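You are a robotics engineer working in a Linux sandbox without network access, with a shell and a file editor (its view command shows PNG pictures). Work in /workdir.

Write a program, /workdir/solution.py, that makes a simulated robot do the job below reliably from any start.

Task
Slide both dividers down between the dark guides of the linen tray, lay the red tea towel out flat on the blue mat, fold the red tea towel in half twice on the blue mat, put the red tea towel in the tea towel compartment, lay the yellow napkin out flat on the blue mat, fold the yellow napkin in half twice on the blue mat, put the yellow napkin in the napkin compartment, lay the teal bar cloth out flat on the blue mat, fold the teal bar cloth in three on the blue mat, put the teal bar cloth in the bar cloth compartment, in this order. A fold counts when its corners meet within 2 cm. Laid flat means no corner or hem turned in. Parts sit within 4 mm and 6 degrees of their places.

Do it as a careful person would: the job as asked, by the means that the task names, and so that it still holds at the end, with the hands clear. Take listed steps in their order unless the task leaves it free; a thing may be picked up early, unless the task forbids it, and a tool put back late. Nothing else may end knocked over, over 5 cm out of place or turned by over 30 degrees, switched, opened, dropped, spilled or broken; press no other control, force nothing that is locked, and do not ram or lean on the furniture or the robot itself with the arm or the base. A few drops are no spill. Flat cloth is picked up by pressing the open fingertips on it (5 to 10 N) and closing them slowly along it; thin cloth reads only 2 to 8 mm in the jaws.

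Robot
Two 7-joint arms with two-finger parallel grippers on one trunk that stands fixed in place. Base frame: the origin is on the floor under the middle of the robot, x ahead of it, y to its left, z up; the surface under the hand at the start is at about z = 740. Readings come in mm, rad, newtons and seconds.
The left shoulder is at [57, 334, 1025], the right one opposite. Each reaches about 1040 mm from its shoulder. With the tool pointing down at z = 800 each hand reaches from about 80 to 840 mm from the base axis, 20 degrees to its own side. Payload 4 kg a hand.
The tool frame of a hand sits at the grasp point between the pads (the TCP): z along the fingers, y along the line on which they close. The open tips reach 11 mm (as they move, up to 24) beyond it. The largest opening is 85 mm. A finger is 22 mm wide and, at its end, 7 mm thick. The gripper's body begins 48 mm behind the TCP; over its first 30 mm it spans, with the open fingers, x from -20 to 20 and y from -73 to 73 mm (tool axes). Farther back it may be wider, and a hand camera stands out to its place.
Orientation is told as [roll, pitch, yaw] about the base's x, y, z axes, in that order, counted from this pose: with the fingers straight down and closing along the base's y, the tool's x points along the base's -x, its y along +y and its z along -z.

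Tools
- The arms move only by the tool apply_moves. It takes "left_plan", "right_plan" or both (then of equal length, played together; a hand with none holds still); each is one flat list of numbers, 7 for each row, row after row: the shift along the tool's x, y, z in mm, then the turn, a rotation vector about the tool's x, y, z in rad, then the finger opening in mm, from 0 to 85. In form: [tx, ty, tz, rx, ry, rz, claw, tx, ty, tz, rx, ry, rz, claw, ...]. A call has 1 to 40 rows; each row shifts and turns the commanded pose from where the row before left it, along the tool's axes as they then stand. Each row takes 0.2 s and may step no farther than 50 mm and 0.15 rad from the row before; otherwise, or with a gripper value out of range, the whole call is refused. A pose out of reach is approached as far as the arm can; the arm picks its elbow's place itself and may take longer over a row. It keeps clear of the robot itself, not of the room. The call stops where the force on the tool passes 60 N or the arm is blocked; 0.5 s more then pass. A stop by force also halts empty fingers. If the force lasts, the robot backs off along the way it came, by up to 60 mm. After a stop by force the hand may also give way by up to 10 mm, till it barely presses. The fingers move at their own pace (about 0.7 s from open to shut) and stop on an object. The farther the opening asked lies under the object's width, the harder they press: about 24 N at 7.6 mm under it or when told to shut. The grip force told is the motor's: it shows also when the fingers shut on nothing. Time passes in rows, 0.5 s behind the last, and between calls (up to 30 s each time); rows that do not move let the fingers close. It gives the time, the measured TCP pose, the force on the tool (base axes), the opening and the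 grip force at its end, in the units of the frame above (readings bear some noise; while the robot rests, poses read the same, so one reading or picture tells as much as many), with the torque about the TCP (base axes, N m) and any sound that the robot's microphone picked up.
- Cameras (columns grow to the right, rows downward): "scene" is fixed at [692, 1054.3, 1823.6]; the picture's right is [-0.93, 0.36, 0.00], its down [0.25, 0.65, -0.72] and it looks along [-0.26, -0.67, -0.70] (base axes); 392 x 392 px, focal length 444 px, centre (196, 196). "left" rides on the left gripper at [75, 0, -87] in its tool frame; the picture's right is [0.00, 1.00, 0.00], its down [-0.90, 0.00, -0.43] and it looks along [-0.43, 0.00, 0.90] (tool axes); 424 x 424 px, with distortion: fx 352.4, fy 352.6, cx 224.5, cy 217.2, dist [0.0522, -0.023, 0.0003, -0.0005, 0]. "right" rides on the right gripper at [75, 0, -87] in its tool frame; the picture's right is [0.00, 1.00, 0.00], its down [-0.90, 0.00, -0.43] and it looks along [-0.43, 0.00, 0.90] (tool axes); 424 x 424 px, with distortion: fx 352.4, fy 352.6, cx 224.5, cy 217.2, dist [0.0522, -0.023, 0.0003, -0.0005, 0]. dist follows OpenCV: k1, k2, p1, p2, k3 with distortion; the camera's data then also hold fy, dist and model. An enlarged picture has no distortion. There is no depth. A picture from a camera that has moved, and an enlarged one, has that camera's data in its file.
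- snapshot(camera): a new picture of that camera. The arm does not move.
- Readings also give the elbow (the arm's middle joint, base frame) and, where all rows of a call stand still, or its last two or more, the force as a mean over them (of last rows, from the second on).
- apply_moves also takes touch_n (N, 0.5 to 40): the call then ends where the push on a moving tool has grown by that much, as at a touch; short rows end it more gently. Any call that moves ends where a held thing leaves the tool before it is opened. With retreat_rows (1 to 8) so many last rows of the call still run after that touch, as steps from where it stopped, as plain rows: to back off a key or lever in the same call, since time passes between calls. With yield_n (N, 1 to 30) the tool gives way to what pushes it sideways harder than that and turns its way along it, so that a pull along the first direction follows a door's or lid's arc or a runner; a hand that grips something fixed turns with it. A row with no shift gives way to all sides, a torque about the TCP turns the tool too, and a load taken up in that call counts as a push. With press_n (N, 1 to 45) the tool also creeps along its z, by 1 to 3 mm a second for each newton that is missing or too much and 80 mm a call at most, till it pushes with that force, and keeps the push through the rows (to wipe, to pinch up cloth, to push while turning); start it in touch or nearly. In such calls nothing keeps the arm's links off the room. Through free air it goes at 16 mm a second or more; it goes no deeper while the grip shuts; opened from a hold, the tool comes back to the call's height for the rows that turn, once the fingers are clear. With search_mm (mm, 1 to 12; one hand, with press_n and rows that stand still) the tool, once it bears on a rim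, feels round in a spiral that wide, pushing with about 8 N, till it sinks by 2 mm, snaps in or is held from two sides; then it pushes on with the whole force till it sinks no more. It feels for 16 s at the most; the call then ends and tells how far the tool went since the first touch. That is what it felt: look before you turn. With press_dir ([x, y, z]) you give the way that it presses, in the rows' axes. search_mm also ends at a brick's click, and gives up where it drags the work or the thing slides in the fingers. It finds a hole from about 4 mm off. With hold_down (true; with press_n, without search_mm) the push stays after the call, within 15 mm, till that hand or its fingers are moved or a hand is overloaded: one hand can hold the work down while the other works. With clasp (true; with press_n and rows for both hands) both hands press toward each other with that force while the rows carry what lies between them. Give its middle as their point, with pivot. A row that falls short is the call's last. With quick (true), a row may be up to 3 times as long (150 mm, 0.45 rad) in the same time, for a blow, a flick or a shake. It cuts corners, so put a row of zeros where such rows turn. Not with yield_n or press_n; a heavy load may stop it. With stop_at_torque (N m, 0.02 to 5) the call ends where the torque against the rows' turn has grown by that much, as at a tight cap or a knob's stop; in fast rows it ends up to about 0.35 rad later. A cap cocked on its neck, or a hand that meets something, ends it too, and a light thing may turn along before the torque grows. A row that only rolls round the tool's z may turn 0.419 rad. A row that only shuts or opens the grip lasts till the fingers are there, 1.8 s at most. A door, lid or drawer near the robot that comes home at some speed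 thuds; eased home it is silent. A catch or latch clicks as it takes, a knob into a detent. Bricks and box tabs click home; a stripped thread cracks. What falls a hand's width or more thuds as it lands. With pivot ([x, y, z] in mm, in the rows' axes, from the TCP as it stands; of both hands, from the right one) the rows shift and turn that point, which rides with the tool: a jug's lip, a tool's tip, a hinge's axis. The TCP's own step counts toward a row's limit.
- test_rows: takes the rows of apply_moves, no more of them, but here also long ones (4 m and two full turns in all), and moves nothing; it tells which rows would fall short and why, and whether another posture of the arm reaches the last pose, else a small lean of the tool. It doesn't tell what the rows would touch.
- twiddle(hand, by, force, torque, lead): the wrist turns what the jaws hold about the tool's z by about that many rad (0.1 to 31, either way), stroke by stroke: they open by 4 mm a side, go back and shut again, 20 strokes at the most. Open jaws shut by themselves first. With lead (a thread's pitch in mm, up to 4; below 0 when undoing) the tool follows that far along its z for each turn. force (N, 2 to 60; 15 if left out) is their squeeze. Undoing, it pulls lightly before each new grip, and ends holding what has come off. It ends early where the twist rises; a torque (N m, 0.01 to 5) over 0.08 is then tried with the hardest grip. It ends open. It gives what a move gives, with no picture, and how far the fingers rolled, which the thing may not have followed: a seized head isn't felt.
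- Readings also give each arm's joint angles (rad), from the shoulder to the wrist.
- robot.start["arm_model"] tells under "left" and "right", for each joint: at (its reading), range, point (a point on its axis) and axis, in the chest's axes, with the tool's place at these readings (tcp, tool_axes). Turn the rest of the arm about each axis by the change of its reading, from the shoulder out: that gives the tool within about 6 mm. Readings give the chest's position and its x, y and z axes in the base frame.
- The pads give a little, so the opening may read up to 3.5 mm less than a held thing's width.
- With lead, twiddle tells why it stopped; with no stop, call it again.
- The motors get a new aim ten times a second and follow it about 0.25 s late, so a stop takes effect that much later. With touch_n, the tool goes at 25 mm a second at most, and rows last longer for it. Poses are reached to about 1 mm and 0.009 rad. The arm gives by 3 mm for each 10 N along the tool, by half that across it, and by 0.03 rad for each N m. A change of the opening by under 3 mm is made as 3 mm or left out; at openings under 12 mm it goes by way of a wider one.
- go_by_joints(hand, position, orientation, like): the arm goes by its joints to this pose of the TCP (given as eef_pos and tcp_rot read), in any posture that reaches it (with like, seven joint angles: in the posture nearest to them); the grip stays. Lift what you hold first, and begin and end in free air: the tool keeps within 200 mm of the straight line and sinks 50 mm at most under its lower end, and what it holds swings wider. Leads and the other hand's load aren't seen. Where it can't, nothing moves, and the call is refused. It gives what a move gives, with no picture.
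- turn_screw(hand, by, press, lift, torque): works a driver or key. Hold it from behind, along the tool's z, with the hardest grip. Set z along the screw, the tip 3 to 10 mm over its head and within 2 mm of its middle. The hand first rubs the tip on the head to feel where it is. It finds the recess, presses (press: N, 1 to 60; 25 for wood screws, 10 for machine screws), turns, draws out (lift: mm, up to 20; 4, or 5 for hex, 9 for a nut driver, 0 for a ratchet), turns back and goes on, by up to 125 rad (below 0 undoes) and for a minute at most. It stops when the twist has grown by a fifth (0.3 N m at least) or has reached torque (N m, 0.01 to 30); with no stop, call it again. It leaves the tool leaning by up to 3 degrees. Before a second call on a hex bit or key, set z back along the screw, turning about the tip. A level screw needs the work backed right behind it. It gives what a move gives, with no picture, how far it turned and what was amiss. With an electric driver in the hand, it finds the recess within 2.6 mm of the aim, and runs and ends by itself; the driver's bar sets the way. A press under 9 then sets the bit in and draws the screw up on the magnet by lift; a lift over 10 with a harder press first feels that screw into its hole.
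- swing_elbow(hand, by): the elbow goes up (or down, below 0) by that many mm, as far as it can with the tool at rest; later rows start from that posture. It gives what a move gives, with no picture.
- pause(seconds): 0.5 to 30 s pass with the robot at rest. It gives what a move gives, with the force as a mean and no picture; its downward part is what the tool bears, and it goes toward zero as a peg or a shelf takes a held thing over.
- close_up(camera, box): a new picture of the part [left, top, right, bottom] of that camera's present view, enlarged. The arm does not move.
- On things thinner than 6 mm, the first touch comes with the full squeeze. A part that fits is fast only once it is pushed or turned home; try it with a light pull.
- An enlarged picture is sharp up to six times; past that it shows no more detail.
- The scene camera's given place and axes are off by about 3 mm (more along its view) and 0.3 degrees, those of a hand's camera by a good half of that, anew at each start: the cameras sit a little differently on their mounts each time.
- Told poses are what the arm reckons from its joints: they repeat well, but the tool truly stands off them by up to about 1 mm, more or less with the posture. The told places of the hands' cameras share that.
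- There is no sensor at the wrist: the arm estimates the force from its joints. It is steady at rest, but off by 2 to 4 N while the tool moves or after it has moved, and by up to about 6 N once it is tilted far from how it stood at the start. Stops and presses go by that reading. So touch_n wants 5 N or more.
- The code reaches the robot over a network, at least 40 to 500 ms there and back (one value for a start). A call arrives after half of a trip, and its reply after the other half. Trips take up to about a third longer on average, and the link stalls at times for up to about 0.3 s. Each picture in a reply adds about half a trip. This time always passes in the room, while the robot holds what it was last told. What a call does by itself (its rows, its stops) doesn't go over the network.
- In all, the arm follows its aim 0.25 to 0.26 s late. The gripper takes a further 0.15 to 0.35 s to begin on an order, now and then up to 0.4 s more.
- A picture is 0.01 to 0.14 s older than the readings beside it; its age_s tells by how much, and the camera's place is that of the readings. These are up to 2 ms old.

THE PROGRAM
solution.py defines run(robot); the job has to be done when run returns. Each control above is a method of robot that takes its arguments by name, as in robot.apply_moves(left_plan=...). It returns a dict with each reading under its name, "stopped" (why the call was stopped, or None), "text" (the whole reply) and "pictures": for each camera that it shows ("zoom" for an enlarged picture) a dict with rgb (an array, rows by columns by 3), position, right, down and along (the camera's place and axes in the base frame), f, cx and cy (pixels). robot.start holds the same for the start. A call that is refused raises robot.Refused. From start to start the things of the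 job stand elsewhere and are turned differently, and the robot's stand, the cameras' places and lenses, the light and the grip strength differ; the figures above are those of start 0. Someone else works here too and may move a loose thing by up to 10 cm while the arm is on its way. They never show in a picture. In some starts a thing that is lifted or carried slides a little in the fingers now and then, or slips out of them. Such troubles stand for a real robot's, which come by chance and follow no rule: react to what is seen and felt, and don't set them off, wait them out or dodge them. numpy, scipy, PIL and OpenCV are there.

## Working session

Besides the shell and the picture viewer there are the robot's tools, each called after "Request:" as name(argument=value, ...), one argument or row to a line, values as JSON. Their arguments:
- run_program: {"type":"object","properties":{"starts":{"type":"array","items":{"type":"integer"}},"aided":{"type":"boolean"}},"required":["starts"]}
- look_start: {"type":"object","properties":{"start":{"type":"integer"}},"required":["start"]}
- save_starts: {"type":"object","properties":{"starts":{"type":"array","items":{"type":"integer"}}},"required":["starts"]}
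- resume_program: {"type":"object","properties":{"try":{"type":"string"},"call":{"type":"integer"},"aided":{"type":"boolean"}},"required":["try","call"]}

Start 0 reads:
time_s: 0.0
left_eef_pos: [460.5, 288.1, 1086.4]
left_tcp_rot: [0.0, -0.002, 0.0]
left_force: [0.0, 0.0, 0.0]
left_moment: [0.0, 0.0, 0.0]
left_gripper_width: 85.1
left_grasp_force: 0.0
left_joint angles: [-0.67, 0.428, -1.176, 1.456, 0.394, 1.517, 2.648]
left_elbow: [187.2, 442.2, 1410.1]
right_eef_pos: [509.5, -189.4, 1013.4]
right_tcp_rot: [0.0, -0.002, 0.002]
right_force: [0.0, 0.0, 0.0]
right_moment: [0.0, 0.0, 0.0]
right_gripper_width: 85.1
right_grasp_force: 0.1
right_joint angles: [-0.223, 0.559, -0.881, 1.419, 0.431, 1.365, 2.471]
right_elbow: [271.2, -386.0, 1384.1]
chest position: [-0.0, -0.0, 1024.8]
chest axes: [[1.0, 0.0, 0.0], [0.0, 1.0, 0.0], [0.0, 0.0, 1.0]]
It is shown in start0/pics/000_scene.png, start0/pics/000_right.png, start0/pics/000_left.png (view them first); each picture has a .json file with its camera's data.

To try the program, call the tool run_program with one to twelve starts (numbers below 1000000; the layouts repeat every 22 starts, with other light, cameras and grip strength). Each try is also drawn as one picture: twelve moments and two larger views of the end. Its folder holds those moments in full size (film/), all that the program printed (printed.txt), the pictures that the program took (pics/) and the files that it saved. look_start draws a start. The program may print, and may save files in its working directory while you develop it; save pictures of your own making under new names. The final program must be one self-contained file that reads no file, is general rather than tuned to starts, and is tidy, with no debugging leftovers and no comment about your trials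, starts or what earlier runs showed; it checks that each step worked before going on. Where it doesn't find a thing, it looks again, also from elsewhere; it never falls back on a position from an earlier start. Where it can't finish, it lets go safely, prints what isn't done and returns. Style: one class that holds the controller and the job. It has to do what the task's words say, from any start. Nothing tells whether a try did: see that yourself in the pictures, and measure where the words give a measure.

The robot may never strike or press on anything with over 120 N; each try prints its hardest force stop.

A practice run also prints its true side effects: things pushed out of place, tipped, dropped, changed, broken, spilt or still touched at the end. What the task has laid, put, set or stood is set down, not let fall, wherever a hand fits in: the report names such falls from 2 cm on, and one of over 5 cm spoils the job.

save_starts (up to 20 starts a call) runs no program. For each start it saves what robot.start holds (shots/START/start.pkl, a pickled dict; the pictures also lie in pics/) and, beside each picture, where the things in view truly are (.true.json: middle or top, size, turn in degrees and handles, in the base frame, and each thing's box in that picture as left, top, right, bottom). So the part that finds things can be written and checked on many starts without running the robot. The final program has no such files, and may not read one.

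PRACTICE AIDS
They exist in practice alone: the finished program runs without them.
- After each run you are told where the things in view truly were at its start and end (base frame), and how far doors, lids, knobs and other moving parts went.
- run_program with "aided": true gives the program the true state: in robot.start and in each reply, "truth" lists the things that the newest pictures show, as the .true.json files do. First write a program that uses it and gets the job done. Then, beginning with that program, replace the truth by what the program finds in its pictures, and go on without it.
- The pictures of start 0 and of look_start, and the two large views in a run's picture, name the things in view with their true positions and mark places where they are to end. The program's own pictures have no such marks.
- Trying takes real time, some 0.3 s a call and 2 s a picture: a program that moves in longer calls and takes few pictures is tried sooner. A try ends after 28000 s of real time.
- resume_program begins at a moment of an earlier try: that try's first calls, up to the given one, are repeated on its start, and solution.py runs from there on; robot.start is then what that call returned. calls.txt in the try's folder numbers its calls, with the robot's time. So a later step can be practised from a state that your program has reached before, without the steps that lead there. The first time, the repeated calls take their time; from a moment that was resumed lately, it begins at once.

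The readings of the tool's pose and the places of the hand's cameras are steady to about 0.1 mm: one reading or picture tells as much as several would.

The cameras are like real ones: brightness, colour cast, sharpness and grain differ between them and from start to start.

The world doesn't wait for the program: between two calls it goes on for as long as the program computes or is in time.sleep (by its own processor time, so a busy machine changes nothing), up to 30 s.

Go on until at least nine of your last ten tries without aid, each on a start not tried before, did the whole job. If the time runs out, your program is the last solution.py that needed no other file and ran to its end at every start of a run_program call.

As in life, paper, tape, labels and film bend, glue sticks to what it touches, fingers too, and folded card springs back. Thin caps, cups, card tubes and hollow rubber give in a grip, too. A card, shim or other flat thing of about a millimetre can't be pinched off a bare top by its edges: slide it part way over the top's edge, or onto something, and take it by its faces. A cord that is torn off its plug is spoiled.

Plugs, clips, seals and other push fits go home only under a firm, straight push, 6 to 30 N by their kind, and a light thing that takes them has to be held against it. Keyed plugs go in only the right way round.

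```bash
cd /workdir; ls -laR . | head -50; nproc; free -g; python3 -c "import numpy, scipy, cv2, PIL, sys; print(sys.version, numpy.__version__, scipy.__version__, cv2.__version__, PIL.__version__)"
```

```text
.:
total 16
drwxr-xr-x  4 agent agent 4096 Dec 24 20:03 .
drwxr-xr-x 22 root  root  4096 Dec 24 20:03 ..
drwxr-xr-x  2 agent agent 4096 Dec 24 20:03 pics
drwxr-xr-x  3 agent agent 4096 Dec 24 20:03 start0

./pics:
total 8
drwxr-xr-x 2 agent agent 4096 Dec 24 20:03 .
drwxr-xr-x 4 agent agent 4096 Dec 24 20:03 ..

./start0:
total 12
drwxr-xr-x 3 agent agent 4096 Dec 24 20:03 .
drwxr-xr-x 4 agent agent 4096 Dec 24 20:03 ..
drwxr-xr-x 2 agent agent 4096 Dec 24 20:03 pics

./start0/pics:
total 676
drwxr-xr-x 2 agent agent   4096 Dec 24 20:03 .
drwxr-xr-x 3 agent agent   4096 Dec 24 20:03 ..
-rw-r--r-- 1 agent agent    273 Jan  1  1970 000_left.json
-rw-r--r-- 1 agent agent 232299 Jan  1  1970 000_left.png
-rw-r--r-- 1 agent agent    274 Jan  1  1970 000_right.json
-rw-r--r-- 1 agent agent 190056 Jan  1  1970 000_right.png
-rw-r--r-- 1 agent agent    197 Jan  1  1970 000_scene.json
-rw-r--r-- 1 agent agent 242986 Jan  1  1970 000_scene.png
2
               total        used        free      shared  buff/cache   available
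Mem:               3           0           3           0           0           3
Swap:              0           0           0
3.13.15 (main, Aug  5 2026, 12:25:43) [GCC 15.3.0] 2.3.5 1.16.1 4.12.0 12.3.0
```

View /workdir/start0/pics/000_scene.png

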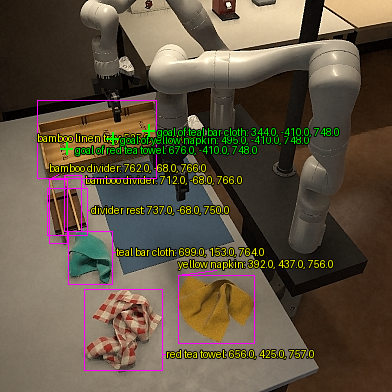

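View /workdir/start0/pics/000_right.png

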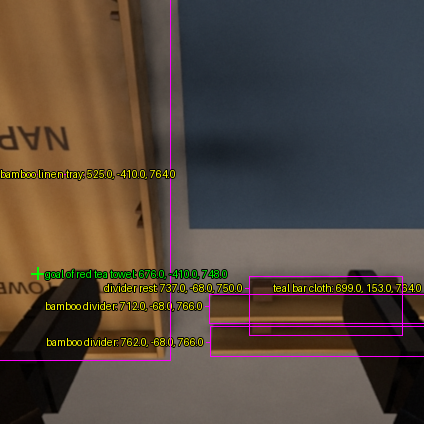

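View /workdir/start0/pics/000_left.png

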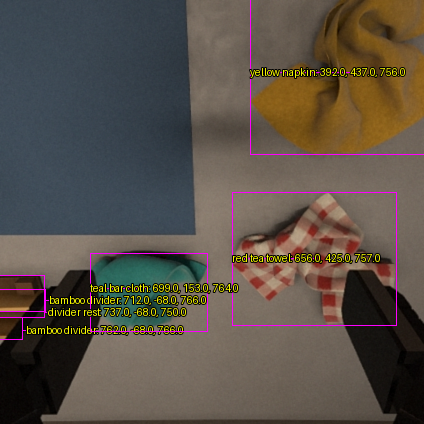

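Request:
save_starts(
  starts=[0,1,2,3,4,5,6,7,8,9,10],
)

```text
shots/0: start.pkl, pics/000_scene.true.json, pics/000_right.true.json, pics/000_left.true.json
shots/1: start.pkl, pics/000_scene.true.json, pics/000_right.true.json, pics/000_left.true.json
shots/2: start.pkl, pics/000_scene.true.json, pics/000_right.true.json, pics/000_left.true.json
shots/3: start.pkl, pics/000_scene.true.json, pics/000_right.true.json, pics/000_left.true.json
shots/4: start.pkl, pics/000_scene.true.json, pics/000_right.true.json, pics/000_left.true.json
shots/5: start.pkl, pics/000_scene.true.json, pics/000_right.true.json, pics/000_left.true.json
shots/6: start.pkl, pics/000_scene.true.json, pics/000_right.true.json, pics/000_left.true.json
shots/7: start.pkl, pics/000_scene.true.json, pics/000_right.true.json, pics/000_left.true.json
shots/8: start.pkl, pics/000_scene.true.json, pics/000_right.true.json, pics/000_left.true.json
shots/9: start.pkl, pics/000_scene.true.json, pics/000_right.true.json, pics/000_left.true.json
shots/10: start.pkl, pics/000_scene.true.json, pics/000_right.true.json, pics/000_left.true.json
```

```bash
cd /workdir; cat start0/pics/*.json; ls -R shots | head -40; cat shots/0/pics/000_scene.true.json
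```

```text
{"position": [385.3, 287.8, 1173.9], "right": [0.0014, 1.0, -0.0011], "down": [0.9023, -0.0009, 0.4311], "along": [0.4311, -0.0016, -0.9023], "f": 352.4, "cx": 224.5, "cy": 217.2, "fy": 352.6, "dist": [0.0522, -0.023, 0.0003, -0.0005, 0], "model": "radial", "age_s": 0.037}{"position": [434.3, -190.0, 1099.7], "right": [0.0009, 1.0, -0.0003], "down": [0.9027, -0.0007, 0.4302], "along": [0.4302, -0.0007, -0.9027], "f": 352.4, "cx": 224.5, "cy": 217.2, "fy": 352.6, "dist": [0.0522, -0.023, 0.0003, -0.0005, 0], "model": "radial", "age_s": 0.029}{"position": [692.0, 1054.3, 1823.6], "right": [-0.9346, 0.3558, 0.0], "down": [0.2478, 0.6507, -0.7177], "along": [-0.2554, -0.6708, -0.6963], "f": 444.3, "cx": 196.0, "cy": 196.0, "age_s": 0.027}shots:
0
1
10
2
3
4
5
6
7
8
9

shots/0:
pics
start.pkl

shots/0/pics:
000_left.json
000_left.png
000_left.true.json
000_right.json
000_right.png
000_right.true.json
000_scene.json
000_scene.png
000_scene.true.json

shots/1:
pics
start.pkl

shots/1/pics:
000_left.json
000_left.png
000_left.true.json
000_right.json
000_right.png
000_right.true.json
000_scene.json
{"time_s": 0.0, "things": [{"name": "bamboo divider", "centre": [712.0, -68.0, 766.0], "size": [277.0, 6.0, 40.0], "yaw": -89.0, "tilt": 0, "foot_top_z": [746.0, 786.0], "box": [64, 175, 81, 231]}, {"name": "bamboo divider", "centre": [762.0, -68.0, 766.0], "size": [277.0, 6.0, 40.0], "yaw": -89.0, "tilt": 0, "foot_top_z": [746.0, 786.0], "box": [49, 179, 67, 243]}, {"name": "red tea towel", "centre": [656.0, 425.0, 757.0], "corners": [[556.0, 426.0, 741.0], [667.0, 301.0, 742.0], [773.0, 451.0, 748.0], [672.0, 531.0, 753.0]], "top_z": 793.0, "own_corners": [[727.0, 494.0, 741.0], [773.0, 451.0, 748.0], [735.0, 358.0, 741.0], [574.0, 442.0, 745.0]], "lies_open": 0.23, "box":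 [84, 289, 162, 370]}, {"name": "blue mat", "top": [440.0, 10.0, 742.0], "size": [480.0, 360.0], "yaw": -90.0}, {"name": "tea towel compartment", "top": [676.0, -410.0, 748.0], "size": [280.0, 175.0], "yaw": -90.0}, {"name": "yellow napkin", "centre": [392.0, 437.0, 756.0], "corners": [[302.0, 474.0, 741.0], [441.0, 320.0, 741.0], [503.0, 421.0, 744.0], [436.0, 550.0, 741.0]], "top_z": 793.0, "own_corners": [[359.0, 529.0, 741.0], [352.0, 403.0, 742.0], [441.0, 320.0, 741.0], [436.0, 550.0, 741.0]], "lies_open": 0.37, "box": [178, 275, 254, 343]}, {"name": "napkin compartment", "top": [495.0, -410.0, 748.0], "size": [280.0, 175.0], "yaw": -90.0}, {"name": "teal bar cloth", "centre": [699.0, 153.0, 764.0], "corners": [[648.0, 138.0, 764.0], [721.0, 74.0, 783.0], [770.0, 190.0, 745.0], [671.0, 265.0, 743.0]], "top_z": 796.0, "own_corners": [[766.0, 145.0, 744.0], [678.0, 99.0, 745.0], [760.0, 135.0, 763.0], [671.0, 265.0, 743.0]], "lies_open": 0.26, "box": [68, 231, 112, 284]}, {"name": "bar cloth compartment", "top": [344.0, -410.0, 748.0], "size": [280.0, 115.0], "yaw": -90.0}, {"name": "bamboo linen tray", "centre": [525.0, -410.0, 764.0], "size": [296.0, 493.0, 48.0], "yaw": -90.0, "tilt": 0, "foot_top_z": [740.0, 788.0], "box": [37, 100, 156, 178]}, {"name": "divider rest", "centre": [737.0, -68.0, 750.0], "size": [180.0, 100.0, 20.0], "yaw": -89.0, "tilt": 0, "foot_top_z": [740.0, 760.0], "box": [47, 188, 87, 235]}]}
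```

Request:
save_starts(
  starts=[11,12,13,14,15,16,17,18,19,20,21],
)

```text
shots/11: start.pkl, pics/000_scene.true.json, pics/000_right.true.json, pics/000_left.true.json
shots/12: start.pkl, pics/000_scene.true.json, pics/000_right.true.json, pics/000_left.true.json
shots/13: start.pkl, pics/000_scene.true.json, pics/000_right.true.json, pics/000_left.true.json
shots/14: start.pkl, pics/000_scene.true.json, pics/000_right.true.json, pics/000_left.true.json
shots/15: start.pkl, pics/000_scene.true.json, pics/000_right.true.json, pics/000_left.true.json
shots/16: start.pkl, pics/000_scene.true.json, pics/000_right.true.json, pics/000_left.true.json
shots/17: start.pkl, pics/000_scene.true.json, pics/000_right.true.json, pics/000_left.true.json
shots/18: start.pkl, pics/000_scene.true.json, pics/000_right.true.json, pics/000_left.true.json
shots/19: start.pkl, pics/000_scene.true.json, pics/000_right.true.json, pics/000_left.true.json
shots/20: start.pkl, pics/000_scene.true.json, pics/000_right.true.json, pics/000_left.true.json
shots/21: start.pkl, pics/000_scene.true.json, pics/000_right.true.json, pics/000_left.true.json
```

```bash
cd /workdir; python3 -c "
import pickle, numpy as np
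d=pickle.load(open('shots/0/start.pkl','rb'))
for k,v in d.items():
    if k=='pictures':
        for c,p in v.items(): print(c,{a:(b if a!='rgb' else b.shape) for a,b in p.items()})
    else: print(k,repr(v))
"
```

```text
stopped None
text 'time_s: 0.0\nleft_eef_pos: [460.5, 288.1, 1086.4]\nleft_tcp_rot: [0.0, -0.002, 0.0]\nleft_force: [0.0, 0.0, 0.0]\nleft_moment: [0.0, 0.0, 0.0]\nleft_gripper_width: 85.1\nleft_grasp_force: 0.0\nleft_joint angles: [-0.67, 0.428, -1.176, 1.456, 0.394, 1.517, 2.648]\nleft_elbow: [187.2, 442.2, 1410.1]\nright_eef_pos: [509.5, -189.4, 1013.4]\nright_tcp_rot: [0.0, -0.002, 0.002]\nright_force: [0.0, 0.0, 0.0]\nright_moment: [0.0, 0.0, 0.0]\nright_gripper_width: 85.1\nright_grasp_force: 0.1\nright_joint angles: [-0.223, 0.559, -0.881, 1.419, 0.431, 1.365, 2.471]\nright_elbow: [271.2, -386.0, 1384.1]\nchest position: [-0.0, -0.0, 1024.8]\nchest axes: [[1.0, 0.0, 0.0], [0.0, 1.0, 0.0], [0.0, 0.0, 1.0]]'
time_s 0.0
left_eef_pos [460.5, 288.1, 1086.4]
left_tcp_rot [0.0, -0.002, 0.0]
left_force [0.0, 0.0, 0.0]
left_moment [0.0, 0.0, 0.0]
left_gripper_width 85.1
left_grasp_force 0.0
left_joint angles [-0.67, 0.428, -1.176, 1.456, 0.394, 1.517, 2.648]
left_elbow [187.2, 442.2, 1410.1]
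right_eef_pos [509.5, -189.4, 1013.4]
right_tcp_rot [0.0, -0.002, 0.002]
right_force [0.0, 0.0, 0.0]
right_moment [0.0, 0.0, 0.0]
right_gripper_width 85.1
right_grasp_force 0.1
right_joint angles [-0.223, 0.559, -0.881, 1.419, 0.431, 1.365, 2.471]
right_elbow [271.2, -386.0, 1384.1]
chest position [-0.0, -0.0, 1024.8]
chest axes [[1.0, 0.0, 0.0], [0.0, 1.0, 0.0], [0.0, 0.0, 1.0]]
scene {'position': array([ 692. , 1054.3, 1823.6]), 'right': array([-0.9346,  0.3558,  0.    ]), 'down': array([ 0.2478,  0.6507, -0.7177]), 'along': array([-0.2554, -0.6708, -0.6963]), 'f': 444.3, 'cx': 196.0, 'cy': 196.0, 'age_s': 0.027, 'rgb': (392, 392, 3)}
right {'position': array([ 434.3, -190. , 1099.7]), 'right': array([ 9.e-04,  1.e+00, -3.e-04]), 'down': array([ 9.027e-01, -7.000e-04,  4.302e-01]), 'along': array([ 4.302e-01, -7.000e-04, -9.027e-01]), 'f': 352.4, 'cx': 224.5, 'cy': 217.2, 'fy': 352.6, 'dist': array([ 0.0522, -0.023 ,  0.0003, -0.0005,  0.    ]), 'model': 'radial', 'age_s': 0.029, 'rgb': (424, 424, 3)}
left {'position': array([ 385.3,  287.8, 1173.9]), 'right': array([ 0.0014,  1.    , -0.0011]), 'down': array([ 9.023e-01, -9.000e-04,  4.311e-01]), 'along': array([ 0.4311, -0.0016, -0.9023]), 'f': 352.4, 'cx': 224.5, 'cy': 217.2, 'fy': 352.6, 'dist': array([ 0.0522, -0.023 ,  0.0003, -0.0005,  0.    ]), 'model': 'radial', 'age_s': 0.037, 'rgb': (424, 424, 3)}
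arm_model {'left': {'at': [-0.6709, 0.42708, -1.17688, 1.4556, 0.39375, 1.51634, 2.64766], 'range': [[-3.05433, 3.05433], [-2.19911, 2.19911], [-3.05433, 3.05433], [0.03491, 2.53073], [-3.05433, 3.05433], [-2.04204, 2.04204], [-3.05433, 3.05433]], 'point': [[60.0, 330.0, -128.4], [56.7, 334.2, 0.0], [121.0, 393.4, 191.5], [186.6, 442.3, 385.4], [367.2, 338.4, 376.7], [460.2, 288.2, 371.1], [460.4, 288.0, 203.6]], 'axis': [[0.0, 0.0, -1.0], [-0.6216, 0.7833, 0.0], [0.3245, 0.2575, 0.9102], [0.4197, 0.8231, -0.3825], [0.8793, -0.4732, -0.0533], [0.4739, 0.8806, 0.0006], [0.0013, 0.0, -1.0]], 'slides': [False, False, False, False, False, False, False], 'tcp': [460.6, 288.0, 61.6], 'tool_axes': [[-1.0, -0.0003, -0.0013], [-0.0003, 1.0, 0.0], [0.0013, 0.0, -1.0]]}, 'right': {'at': [-0.22358, 0.55798, -0.88209, 1.41878, 0.43075, 1.36415, 2.47226], 'range': [[-3.05433, 3.05433], [-2.19911, 2.19911], [-3.05433, 3.05433], [0.03491, 2.53073], [-3.05433, 3.05433], [-2.04204, 2.04204], [-3.05433, 3.05433]], 'point': [[60.0, -330.0, -128.4], [58.8, -335.2, 0.0], [166.0, -366.2, 178.5], [271.4, -386.0, 359.6], [428.2, -254.3, 319.6], [509.3, -189.8, 298.0], [509.4, -189.5, 130.6]], 'axis': [[0.0, 0.0, 1.0], [0.2217, 0.9751, 0.0], [-0.5162, 0.1174, -0.8484], [-0.4977, 0.765, 0.4087], [-0.7671, -0.6082, 0.2041], [-0.6213, 0.7836, -0.0001], [-0.0009, -0.0006, 1.0]], 'slides': [False, False, False, False, False, False, False], 'tcp': [509.5, -189.4, -11.5], 'tool_axes': [[-1.0, -0.001, -0.0009], [-0.001, 1.0, 0.0006], [0.0009, 0.0006, -1.0]]}}
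```

```bash
cd /workdir; mkdir -p dev; python3 -c "
import pickle, numpy as np, json, cv2
ims=[]
for s in range(22):
    d=pickle.load(open(f'shots/{s}/start.pkl','rb'))
    t=json.load(open(f'shots/{s}/pics/000_scene.true.json'))
    print('--',s, d['left_eef_pos'], d['right_eef_pos'], d['chest position'], d['pictures']['scene']['position'], d['pictures']['scene']['f'], d['pictures']['left']['f'])
    for th in t['things']:
        print('   ',th['name'], th.get('centre',th.get('top')), th.get('size',''), th.get('yaw',''), th.get('lies_open',''))
    im=d['pictures']['scene']['rgb'].copy()
    cv2.putText(im,str(s),(5,20),0,0.7,(255,255,0),2)
    ims.append(im)
ims+= [ims[0]*0]*2
for k in range(2):
    g=np.vstack([np.hstack(ims[k*12+r*4:k*12+r*4+4]) for r in range(3)])
    cv2.imwrite(f'dev/scenes{k}.png',g[...,::-1])
"
```

```text
-- 0 [460.5, 288.1, 1086.4] [509.5, -189.4, 1013.4] [-0.0, -0.0, 1024.8] [ 692.  1054.3 1823.6] 444.3 352.4
    bamboo divider [712.0, -68.0, 766.0] [277.0, 6.0, 40.0] -89.0 
    bamboo divider [762.0, -68.0, 766.0] [277.0, 6.0, 40.0] -89.0 
    red tea towel [656.0, 425.0, 757.0]   0.23
    blue mat [440.0, 10.0, 742.0] [480.0, 360.0] -90.0 
    tea towel compartment [676.0, -410.0, 748.0] [280.0, 175.0] -90.0 
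    yellow napkin [392.0, 437.0, 756.0]   0.37
    napkin compartment [495.0, -410.0, 748.0] [280.0, 175.0] -90.0 
    teal bar cloth [699.0, 153.0, 764.0]   0.26
    bar cloth compartment [344.0, -410.0, 748.0] [280.0, 115.0] -90.0 
    bamboo linen tray [525.0, -410.0, 764.0] [296.0, 493.0, 48.0] -90.0 
    divider rest [737.0, -68.0, 750.0] [180.0, 100.0, 20.0] -89.0 
-- 1 [483.5, 248.8, 1020.1] [511.5, -183.1, 1041.0] [0.1, 0.0, 1025.0] [ 875.1  524.  1742.7] 307.2 352.4
    bamboo divider [743.0, -114.0, 766.0] [277.0, 6.0, 40.0] -101.0 
    bamboo divider [792.0, -124.0, 766.0] [277.0, 6.0, 40.0] -101.0 
    red tea towel [656.0, 362.0, 758.0]   0.23
    blue mat [490.0, -40.0, 742.0] [480.0, 360.0] -90.0 
    tea towel compartment [726.0, -460.0, 748.0] [280.0, 175.0] -90.0 
    yellow napkin [430.0, 330.0, 755.0]   0.33
    napkin compartment [545.0, -460.0, 748.0] [280.0, 175.0] -90.0 
    teal bar cloth [764.0, 107.0, 762.0]   0.27
    bar cloth compartment [394.0, -460.0, 748.0] [280.0, 115.0] -90.0 
    divider rest [768.0, -119.0, 750.0] [180.0, 100.0, 20.0] -101.0 
    bamboo linen tray [575.0, -460.0, 764.0] [296.0, 493.0, 48.0] -90.0 
-- 2 [492.7, 228.6, 988.9] [428.0, -166.4, 1057.3] [0.1, 0.0, 1024.6] [ 786.6 -916.7 1447.3] 343.8 352.4
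    bamboo divider [711.0, -56.0, 766.0] [277.0, 6.0, 40.0] -65.0 
    bamboo divider [757.0, -36.0, 766.0] [277.0, 6.0, 40.0] -65.0 
    red tea towel [654.0, 419.0, 755.0]   0.25
    blue mat [440.0, 10.0, 742.0] [480.0, 360.0] -90.0 
    tea towel compartment [676.0, -410.0, 748.0] [280.0, 175.0] -90.0 
    yellow napkin [379.0, 402.0, 758.0]   0.28
    napkin compartment [495.0, -410.0, 748.0] [280.0, 175.0] -90.0 
    teal bar cloth [728.0, 152.0, 765.0]   0.24
    bar cloth compartment [344.0, -410.0, 748.0] [280.0, 115.0] -90.0 
    bamboo linen tray [525.0, -410.0, 764.0] [296.0, 493.0, 48.0] -90.0 
    divider rest [734.0, -46.0, 750.0] [180.0, 100.0, 20.0] -65.0 
-- 3 [445.4, 114.7, 1067.8] [487.9, -239.2, 989.2] [0.0, 0.0, 1024.7] [ 884.6 -925.9 1515.8] 361.3 352.4
    bamboo divider [692.0, -176.0, 766.0] [277.0, 6.0, 40.0] -81.0 
    bamboo divider [742.0, -168.0, 766.0] [277.0, 6.0, 40.0] -81.0 
    red tea towel [682.0, 337.0, 759.0]   0.26
    blue mat [440.0, -90.0, 742.0] [480.0, 360.0] -90.0 
    tea towel compartment [676.0, -510.0, 748.0] [280.0, 175.0] -90.0 
    yellow napkin [405.0, 322.0, 756.0]   0.36
    napkin compartment [495.0, -510.0, 748.0] [280.0, 175.0] -90.0 
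    teal bar cloth [761.0, 68.0, 761.0]   0.25
    bar cloth compartment [344.0, -510.0, 748.0] [280.0, 115.0] -90.0 
    divider rest [717.0, -172.0, 750.0] [180.0, 100.0, 20.0] -81.0 
    bamboo linen tray [525.0, -510.0, 764.0] [296.0, 493.0, 48.0] -90.0 
-- 4 [447.1, 104.5, 1067.6] [479.2, -257.4, 1049.3] [-0.0, 0.1, 1024.9] [ 739.6 -989.4 1521.2] 333.9 352.4
    bamboo divider [699.0, -155.0, 766.0] [277.0, 6.0, 40.0] -109.0 
    bamboo divider [747.0, -171.0, 766.0] [277.0, 6.0, 40.0] -109.0 
    red tea towel [635.0, 327.0, 758.0]   0.23
    blue mat [440.0, -90.0, 742.0] [480.0, 360.0] -90.0 
    tea towel compartment [676.0, -510.0, 748.0] [280.0, 175.0] -90.0 
    yellow napkin [360.0, 354.0, 754.0]   0.38
    napkin compartment [495.0, -510.0, 748.0] [280.0, 175.0] -90.0 
    teal bar cloth [730.0, 55.0, 764.0]   0.25
    bar cloth compartment [344.0, -510.0, 748.0] [280.0, 115.0] -90.0 
    bamboo linen tray [525.0, -510.0, 764.0] [296.0, 493.0, 48.0] -90.0 
    divider rest [723.0, -163.0, 750.0] [180.0, 100.0, 20.0] -109.0 
-- 5 [501.5, 206.9, 984.4] [485.3, -245.7, 1017.2] [0.1, 0.0, 1024.9] [ 814.1 -834.3 1664.1] 381.5 352.4
    bamboo divider [714.0, -142.0, 766.0] [277.0, 6.0, 40.0] -99.0 
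    bamboo divider [763.0, -150.0, 766.0] [277.0, 6.0, 40.0] -99.0 
    red tea towel [634.0, 351.0, 758.0]   0.24
    blue mat [440.0, -90.0, 742.0] [480.0, 360.0] -90.0 
    tea towel compartment [676.0, -510.0, 748.0] [280.0, 175.0] -90.0 
    yellow napkin [363.0, 344.0, 756.0]   0.3
    napkin compartment [495.0, -510.0, 748.0] [280.0, 175.0] -90.0 
    teal bar cloth [735.0, 51.0, 767.0]   0.27
    bar cloth compartment [344.0, -510.0, 748.0] [280.0, 115.0] -90.0 
    bamboo linen tray [525.0, -510.0, 764.0] [296.0, 493.0, 48.0] -90.0 
    divider rest [739.0, -146.0, 750.0] [180.0, 100.0, 20.0] -99.0 
-- 6 [440.2, 570.7, 1042.6] [510.1, -482.7, 1059.6] [-0.1, -0.0, 1024.9] [ 636.4  733.5 1753.1] 308.8 352.4
    bamboo divider [695.0, 100.0, 766.0] [277.0, 6.0, 40.0] -96.0 
    bamboo divider [745.0, 95.0, 766.0] [277.0, 6.0, 40.0] -96.0 
    red tea towel [673.0, 631.0, 757.0]   0.26
    blue mat [440.0, 210.0, 742.0] [480.0, 360.0] -90.0 
    tea towel compartment [676.0, -210.0, 748.0] [280.0, 175.0] -90.0 
    yellow napkin [354.0, 641.0, 756.0]   0.37
    napkin compartment [495.0, -210.0, 748.0] [280.0, 175.0] -90.0 
    teal bar cloth [753.0, 364.0, 764.0]   0.26
    bar cloth compartment [344.0, -210.0, 748.0] [280.0, 115.0] -90.0 
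    bamboo linen tray [525.0, -210.0, 764.0] [296.0, 493.0, 48.0] -90.0 
-- 7 [434.2, 151.0, 1048.4] [483.3, -248.8, 1076.5] [-0.0, -0.0, 1024.7] [ 879.6  677.5 1599.4] 309.0 352.4
    bamboo divider [719.0, -91.0, 766.0] [277.0, 6.0, 40.0] -89.0 
    bamboo divider [769.0, -90.0, 766.0] [277.0, 6.0, 40.0] -89.0 
    red tea towel [657.0, 391.0, 756.0]   0.26
    blue mat [490.0, -40.0, 742.0] [480.0, 360.0] -90.0 
    tea towel compartment [726.0, -460.0, 748.0] [280.0, 175.0] -90.0 
    yellow napkin [386.0, 358.0, 754.0]   0.37
    napkin compartment [545.0, -460.0, 748.0] [280.0, 175.0] -90.0 
    teal bar cloth [806.0, 103.0, 762.0]   0.26
    bar cloth compartment [394.0, -460.0, 748.0] [280.0, 115.0] -90.0 
    bamboo linen tray [575.0, -460.0, 764.0] [296.0, 493.0, 48.0] -90.0 
    divider rest [744.0, -90.0, 750.0] [180.0, 100.0, 20.0] -89.0 
-- 8 [483.1, 250.4, 1027.5] [408.3, -652.2, 1043.6] [0.1, 0.1, 1024.8] [ 909.1  646.6 1590.2] 306.5 352.4
    bamboo divider [677.0, -122.0, 766.0] [277.0, 6.0, 40.0] -85.0 
    bamboo divider [727.0, -117.0, 766.0] [277.0, 6.0, 40.0] -85.0 
    red tea towel [688.0, 349.0, 758.0]   0.25
    blue mat [440.0, -40.0, 742.0] [480.0, 360.0] -90.0 
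    tea towel compartment [676.0, -460.0, 748.0] [280.0, 175.0] -90.0 
    yellow napkin [404.0, 351.0, 757.0]   0.33
    napkin compartment [495.0, -460.0, 748.0] [280.0, 175.0] -90.0 
    teal bar cloth [732.0, 127.0, 763.0]   0.26
    bar cloth compartment [344.0, -460.0, 748.0] [280.0, 115.0] -90.0 
    bamboo linen tray [525.0, -460.0, 764.0] [296.0, 493.0, 48.0] -90.0 
-- 9 [489.6, 236.2, 1060.8] [517.4, -166.0, 1031.2] [0.1, 0.1, 1024.9] [ 714.5  642.3 1722.8] 296.3 352.4
    bamboo divider [666.0, -57.0, 766.0] [277.0, 6.0, 40.0] -90.0 
    bamboo divider [716.0, -57.0, 766.0] [277.0, 6.0, 40.0] -90.0 
    red tea towel [699.0, 417.0, 757.0]   0.23
    blue mat [440.0, 10.0, 742.0] [480.0, 360.0] -90.0 
    tea towel compartment [676.0, -410.0, 748.0] [280.0, 175.0] -90.0 
    yellow napkin [418.0, 394.0, 755.0]   0.38
    napkin compartment [495.0, -410.0, 748.0] [280.0, 175.0] -90.0 
    teal bar cloth [738.0, 157.0, 761.0]   0.26
    bar cloth compartment [344.0, -410.0, 748.0] [280.0, 115.0] -90.0 
    divider rest [691.0, -57.0, 750.0] [180.0, 100.0, 20.0] -90.0 
    bamboo linen tray [525.0, -410.0, 764.0] [296.0, 493.0, 48.0] -90.0 
-- 10 [437.9, 141.8, 1059.8] [471.1, -271.0, 1019.0] [-0.1, -0.0, 1025.0] [ 647.8  763.  1520.3] 318.1 352.4
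    bamboo divider [738.0, -247.0, 766.0] [277.0, 6.0, 40.0] -92.0 
    bamboo divider [788.0, -248.0, 766.0] [277.0, 6.0, 40.0] -92.0 
    red tea towel [638.0, 249.0, 757.0]   0.26
    blue mat [490.0, -140.0, 742.0] [480.0, 360.0] -90.0 
    tea towel compartment [726.0, -560.0, 748.0] [280.0, 175.0] -90.0 
    yellow napkin [391.0, 241.0, 755.0]   0.36
    napkin compartment [545.0, -560.0, 748.0] [280.0, 175.0] -90.0 
    teal bar cloth [782.0, 27.0, 763.0]   0.26
    bar cloth compartment [394.0, -560.0, 748.0] [280.0, 115.0] -90.0 
    divider rest [763.0, -247.0, 750.0] [180.0, 100.0, 20.0] -92.0 
    bamboo linen tray [575.0, -560.0, 764.0] [296.0, 493.0, 48.0] -90.0 
-- 11 [489.9, 234.6, 1043.3] [448.8, -101.1, 1031.9] [-0.0, 0.1, 1024.8] [ 898.2  568.  1693.3] 309.4 352.4
    bamboo divider [675.0, -34.0, 766.0] [277.0, 6.0, 40.0] -95.0 
    bamboo divider [725.0, -39.0, 766.0] [277.0, 6.0, 40.0] -95.0 
    red tea towel [659.0, 399.0, 756.0]   0.25
    blue mat [440.0, 10.0, 742.0] [480.0, 360.0] -90.0 
    tea towel compartment [676.0, -410.0, 748.0] [280.0, 175.0] -90.0 
    yellow napkin [340.0, 385.0, 756.0]   0.34
    napkin compartment [495.0, -410.0, 748.0] [280.0, 175.0] -90.0 
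    teal bar cloth [730.0, 153.0, 767.0]   0.25
    bar cloth compartment [344.0, -410.0, 748.0] [280.0, 115.0] -90.0 
    divider rest [700.0, -37.0, 750.0] [180.0, 100.0, 20.0] -95.0 
    bamboo linen tray [525.0, -410.0, 764.0] [296.0, 493.0, 48.0] -90.0 
-- 12 [489.8, 235.1, 1046.1] [520.5, -154.0, 1009.6] [0.0, -0.1, 1024.8] [ 921.3  769.6 2005.1] 422.7 352.4
    bamboo divider [672.0, -78.0, 766.0] [277.0, 6.0, 40.0] -89.0 
    bamboo divider [722.0, -77.0, 766.0] [277.0, 6.0, 40.0] -89.0 
    red tea towel [633.0, 453.0, 757.0]   0.23
    blue mat [440.0, 10.0, 742.0] [480.0, 360.0] -90.0 
    tea towel compartment [676.0, -410.0, 748.0] [280.0, 175.0] -90.0 
    yellow napkin [364.0, 359.0, 756.0]   0.34
    napkin compartment [495.0, -410.0, 748.0] [280.0, 175.0] -90.0 
    teal bar cloth [695.0, 179.0, 762.0]   0.27
    bar cloth compartment [344.0, -410.0, 748.0] [280.0, 115.0] -90.0 
    divider rest [697.0, -78.0, 750.0] [180.0, 100.0, 20.0] -89.0 
    bamboo linen tray [525.0, -410.0, 764.0] [296.0, 493.0, 48.0] -90.0 
-- 13 [528.3, 126.8, 994.3] [470.5, -270.9, 1079.0] [-0.1, 0.1, 1024.9] [ 920.   833.4 1902.9] 416.4 352.4
    bamboo divider [725.0, -168.0, 766.0] [277.0, 6.0, 40.0] -80.0 
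    bamboo divider [774.0, -160.0, 766.0] [277.0, 6.0, 40.0] -80.0 
    red tea towel [662.0, 315.0, 758.0]   0.23
    blue mat [440.0, -90.0, 742.0] [480.0, 360.0] -90.0 
    tea towel compartment [676.0, -510.0, 748.0] [280.0, 175.0] -90.0 
    yellow napkin [368.0, 321.0, 756.0]   0.32
    napkin compartment [495.0, -510.0, 748.0] [280.0, 175.0] -90.0 
    teal bar cloth [751.0, 57.0, 762.0]   0.26
    bar cloth compartment [344.0, -510.0, 748.0] [280.0, 115.0] -90.0 
    bamboo linen tray [525.0, -510.0, 764.0] [296.0, 493.0, 48.0] -90.0 
    divider rest [749.0, -164.0, 750.0] [180.0, 100.0, 20.0] -80.0 
-- 14 [433.8, 152.1, 1052.2] [502.9, -206.1, 1029.5] [-0.0, -0.0, 1024.7] [  324.8 -1061.   1488.4] 358.0 352.4
    bamboo divider [681.0, -198.0, 766.0] [277.0, 6.0, 40.0] -93.0 
    bamboo divider [731.0, -201.0, 766.0] [277.0, 6.0, 40.0] -93.0 
    red tea towel [643.0, 360.0, 756.0]   0.23
    blue mat [440.0, -90.0, 742.0] [480.0, 360.0] -90.0 
    tea towel compartment [676.0, -510.0, 748.0] [280.0, 175.0] -90.0 
    yellow napkin [377.0, 307.0, 758.0]   0.3
    napkin compartment [495.0, -510.0, 748.0] [280.0, 175.0] -90.0 
    teal bar cloth [701.0, 60.0, 761.0]   0.27
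    bar cloth compartment [344.0, -510.0, 748.0] [280.0, 115.0] -90.0 
    divider rest [706.0, -199.0, 750.0] [180.0, 100.0, 20.0] -93.0 
    bamboo linen tray [525.0, -510.0, 764.0] [296.0, 493.0, 48.0] -90.0 
-- 15 [446.2, 110.7, 1069.7] [414.0, -200.4, 1075.7] [-0.1, -0.0, 1024.7] [ 426.7 -933.6 1665.8] 351.4 352.4
    bamboo divider [697.0, -191.0, 766.0] [277.0, 6.0, 40.0] -88.0 
    bamboo divider [747.0, -190.0, 766.0] [277.0, 6.0, 40.0] -88.0 
    red tea towel [637.0, 341.0, 761.0]   0.23
    blue mat [440.0, -90.0, 742.0] [480.0, 360.0] -90.0 
    tea towel compartment [676.0, -510.0, 748.0] [280.0, 175.0] -90.0 
    yellow napkin [354.0, 323.0, 756.0]   0.33
    napkin compartment [495.0, -510.0, 748.0] [280.0, 175.0] -90.0 
    teal bar cloth [756.0, 66.0, 762.0]   0.25
    bar cloth compartment [344.0, -510.0, 748.0] [280.0, 115.0] -90.0 
-- 16 [454.1, 300.0, 1037.4] [525.7, -134.6, 990.8] [-0.0, 0.2, 1024.9] [ 841.7 1126.9 1662.3] 424.9 352.4
    bamboo divider [720.0, -78.0, 766.0] [277.0, 6.0, 40.0] -80.0 
    bamboo divider [769.0, -69.0, 766.0] [277.0, 6.0, 40.0] -80.0 
    red tea towel [630.0, 439.0, 759.0]   0.24
    blue mat [440.0, 10.0, 742.0] [480.0, 360.0] -90.0 
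    tea towel compartment [676.0, -410.0, 748.0] [280.0, 175.0] -90.0 
    yellow napkin [354.0, 381.0, 757.0]   0.27
    napkin compartment [495.0, -410.0, 748.0] [280.0, 175.0] -90.0 
    teal bar cloth [737.0, 159.0, 763.0]   0.27
    bar cloth compartment [344.0, -410.0, 748.0] [280.0, 115.0] -90.0 
    divider rest [745.0, -74.0, 750.0] [180.0, 100.0, 20.0] -80.0 
    bamboo linen tray [525.0, -410.0, 764.0] [296.0, 493.0, 48.0] -90.0 
-- 17 [438.5, 139.2, 1090.5] [375.1, -683.0, 1008.0] [0.1, -0.0, 1024.9] [ 827.5  406.3 1812.3] 304.3 352.4
    bamboo divider [712.0, -191.0, 766.0] [277.0, 6.0, 40.0] -100.0 
    bamboo divider [762.0, -200.0, 766.0] [277.0, 6.0, 40.0] -100.0 
    red tea towel [695.0, 307.0, 759.0]   0.22
    blue mat [440.0, -90.0, 742.0] [480.0, 360.0] -90.0 
    tea towel compartment [676.0, -510.0, 748.0] [280.0, 175.0] -90.0 
    yellow napkin [428.0, 329.0, 755.0]   0.37
    napkin compartment [495.0, -510.0, 748.0] [280.0, 175.0] -90.0 
    teal bar cloth [732.0, 77.0, 763.0]   0.26
    bar cloth compartment [344.0, -510.0, 748.0] [280.0, 115.0] -90.0 
    bamboo linen tray [525.0, -510.0, 764.0] [296.0, 493.0, 48.0] -90.0 
-- 18 [441.0, 131.6, 1050.8] [492.2, -228.5, 997.3] [-0.0, -0.0, 1024.8] [ 656.8  602.8 1724.5] 304.4 352.4
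    bamboo divider [705.0, -185.0, 766.0] [277.0, 6.0, 40.0] -90.0 
    bamboo divider [755.0, -185.0, 766.0] [277.0, 6.0, 40.0] -90.0 
    red tea towel [630.0, 338.0, 757.0]   0.24
    blue mat [440.0, -90.0, 742.0] [480.0, 360.0] -90.0 
    tea towel compartment [676.0, -510.0, 748.0] [280.0, 175.0] -90.0 
    yellow napkin [364.0, 275.0, 755.0]   0.29
    napkin compartment [495.0, -510.0, 748.0] [280.0, 175.0] -90.0 
    teal bar cloth [752.0, 65.0, 763.0]   0.27
    bar cloth compartment [344.0, -510.0, 748.0] [280.0, 115.0] -90.0 
    divider rest [730.0, -185.0, 750.0] [180.0, 100.0, 20.0] -90.0 
    bamboo linen tray [525.0, -510.0, 764.0] [296.0, 493.0, 48.0] -90.0 
-- 19 [536.9, 331.9, 997.4] [521.4, -150.3, 1006.0] [0.0, 0.1, 1024.9] [-641.5 1226.3 1800.9] 538.5 352.4
    bamboo divider [652.0, -52.0, 766.0] [277.0, 6.0, 40.0] -97.0 
    bamboo divider [701.0, -58.0, 766.0] [277.0, 6.0, 40.0] -97.0 
    red tea towel [604.0, 455.0, 758.0]   0.23
    tea towel compartment [626.0, -410.0, 748.0] [280.0, 175.0] -90.0 
    yellow napkin [326.0, 436.0, 758.0]   0.3
    napkin compartment [445.0, -410.0, 748.0] [280.0, 175.0] -90.0 
    teal bar cloth [719.0, 178.0, 763.0]   0.3
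    bar cloth compartment [294.0, -410.0, 748.0] [280.0, 115.0] -90.0 
    divider rest [677.0, -55.0, 750.0] [180.0, 100.0, 20.0] -97.0 
    bamboo linen tray [475.0, -410.0, 764.0] [296.0, 493.0, 48.0] -90.0 
-- 20 [528.3, 338.1, 1018.5] [513.3, -178.4, 1027.1] [0.1, -0.2, 1024.7] [ 917.1  857.7 1942.3] 422.2 352.4
    bamboo divider [722.0, -53.0, 766.0] [277.0, 6.0, 40.0] -66.0 
    bamboo divider [768.0, -33.0, 766.0] [277.0, 6.0, 40.0] -66.0 
    red tea towel [632.0, 439.0, 759.0]   0.23
    blue mat [440.0, 10.0, 742.0] [480.0, 360.0] -90.0 
    tea towel compartment [676.0, -410.0, 748.0] [280.0, 175.0] -90.0 
    yellow napkin [354.0, 432.0, 756.0]   0.33
    napkin compartment [495.0, -410.0, 748.0] [280.0, 175.0] -90.0 
    teal bar cloth [711.0, 174.0, 763.0]   0.26
    bar cloth compartment [344.0, -410.0, 748.0] [280.0, 115.0] -90.0 
    bamboo linen tray [525.0, -410.0, 764.0] [296.0, 493.0, 48.0] -90.0 
    divider rest [745.0, -43.0, 750.0] [180.0, 100.0, 20.0] -66.0 
-- 21 [458.8, 291.7, 1040.3] [528.4, -126.6, 1028.8] [0.0, 0.1, 1024.8] [ 440.4 -889.5 1598.2] 356.6 352.4
    bamboo divider [725.0, -66.0, 766.0] [277.0, 6.0, 40.0] -110.0 
    bamboo divider [772.0, -83.0, 766.0] [277.0, 6.0, 40.0] -110.0 
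    red tea towel [672.0, 401.0, 759.0]   0.26
    blue mat [440.0, 10.0, 742.0] [480.0, 360.0] -90.0 
    tea towel compartment [676.0, -410.0, 748.0] [280.0, 175.0] -90.0 
    yellow napkin [389.0, 370.0, 756.0]   0.29
    napkin compartment [495.0, -410.0, 748.0] [280.0, 175.0] -90.0 
    teal bar cloth [732.0, 177.0, 763.0]   0.26
    bar cloth compartment [344.0, -410.0, 748.0] [280.0, 115.0] -90.0 
    divider rest [748.0, -75.0, 750.0] [180.0, 100.0, 20.0] -110.0 
    bamboo linen tray [525.0, -410.0, 764.0] [296.0, 493.0, 48.0] -90.0 
```

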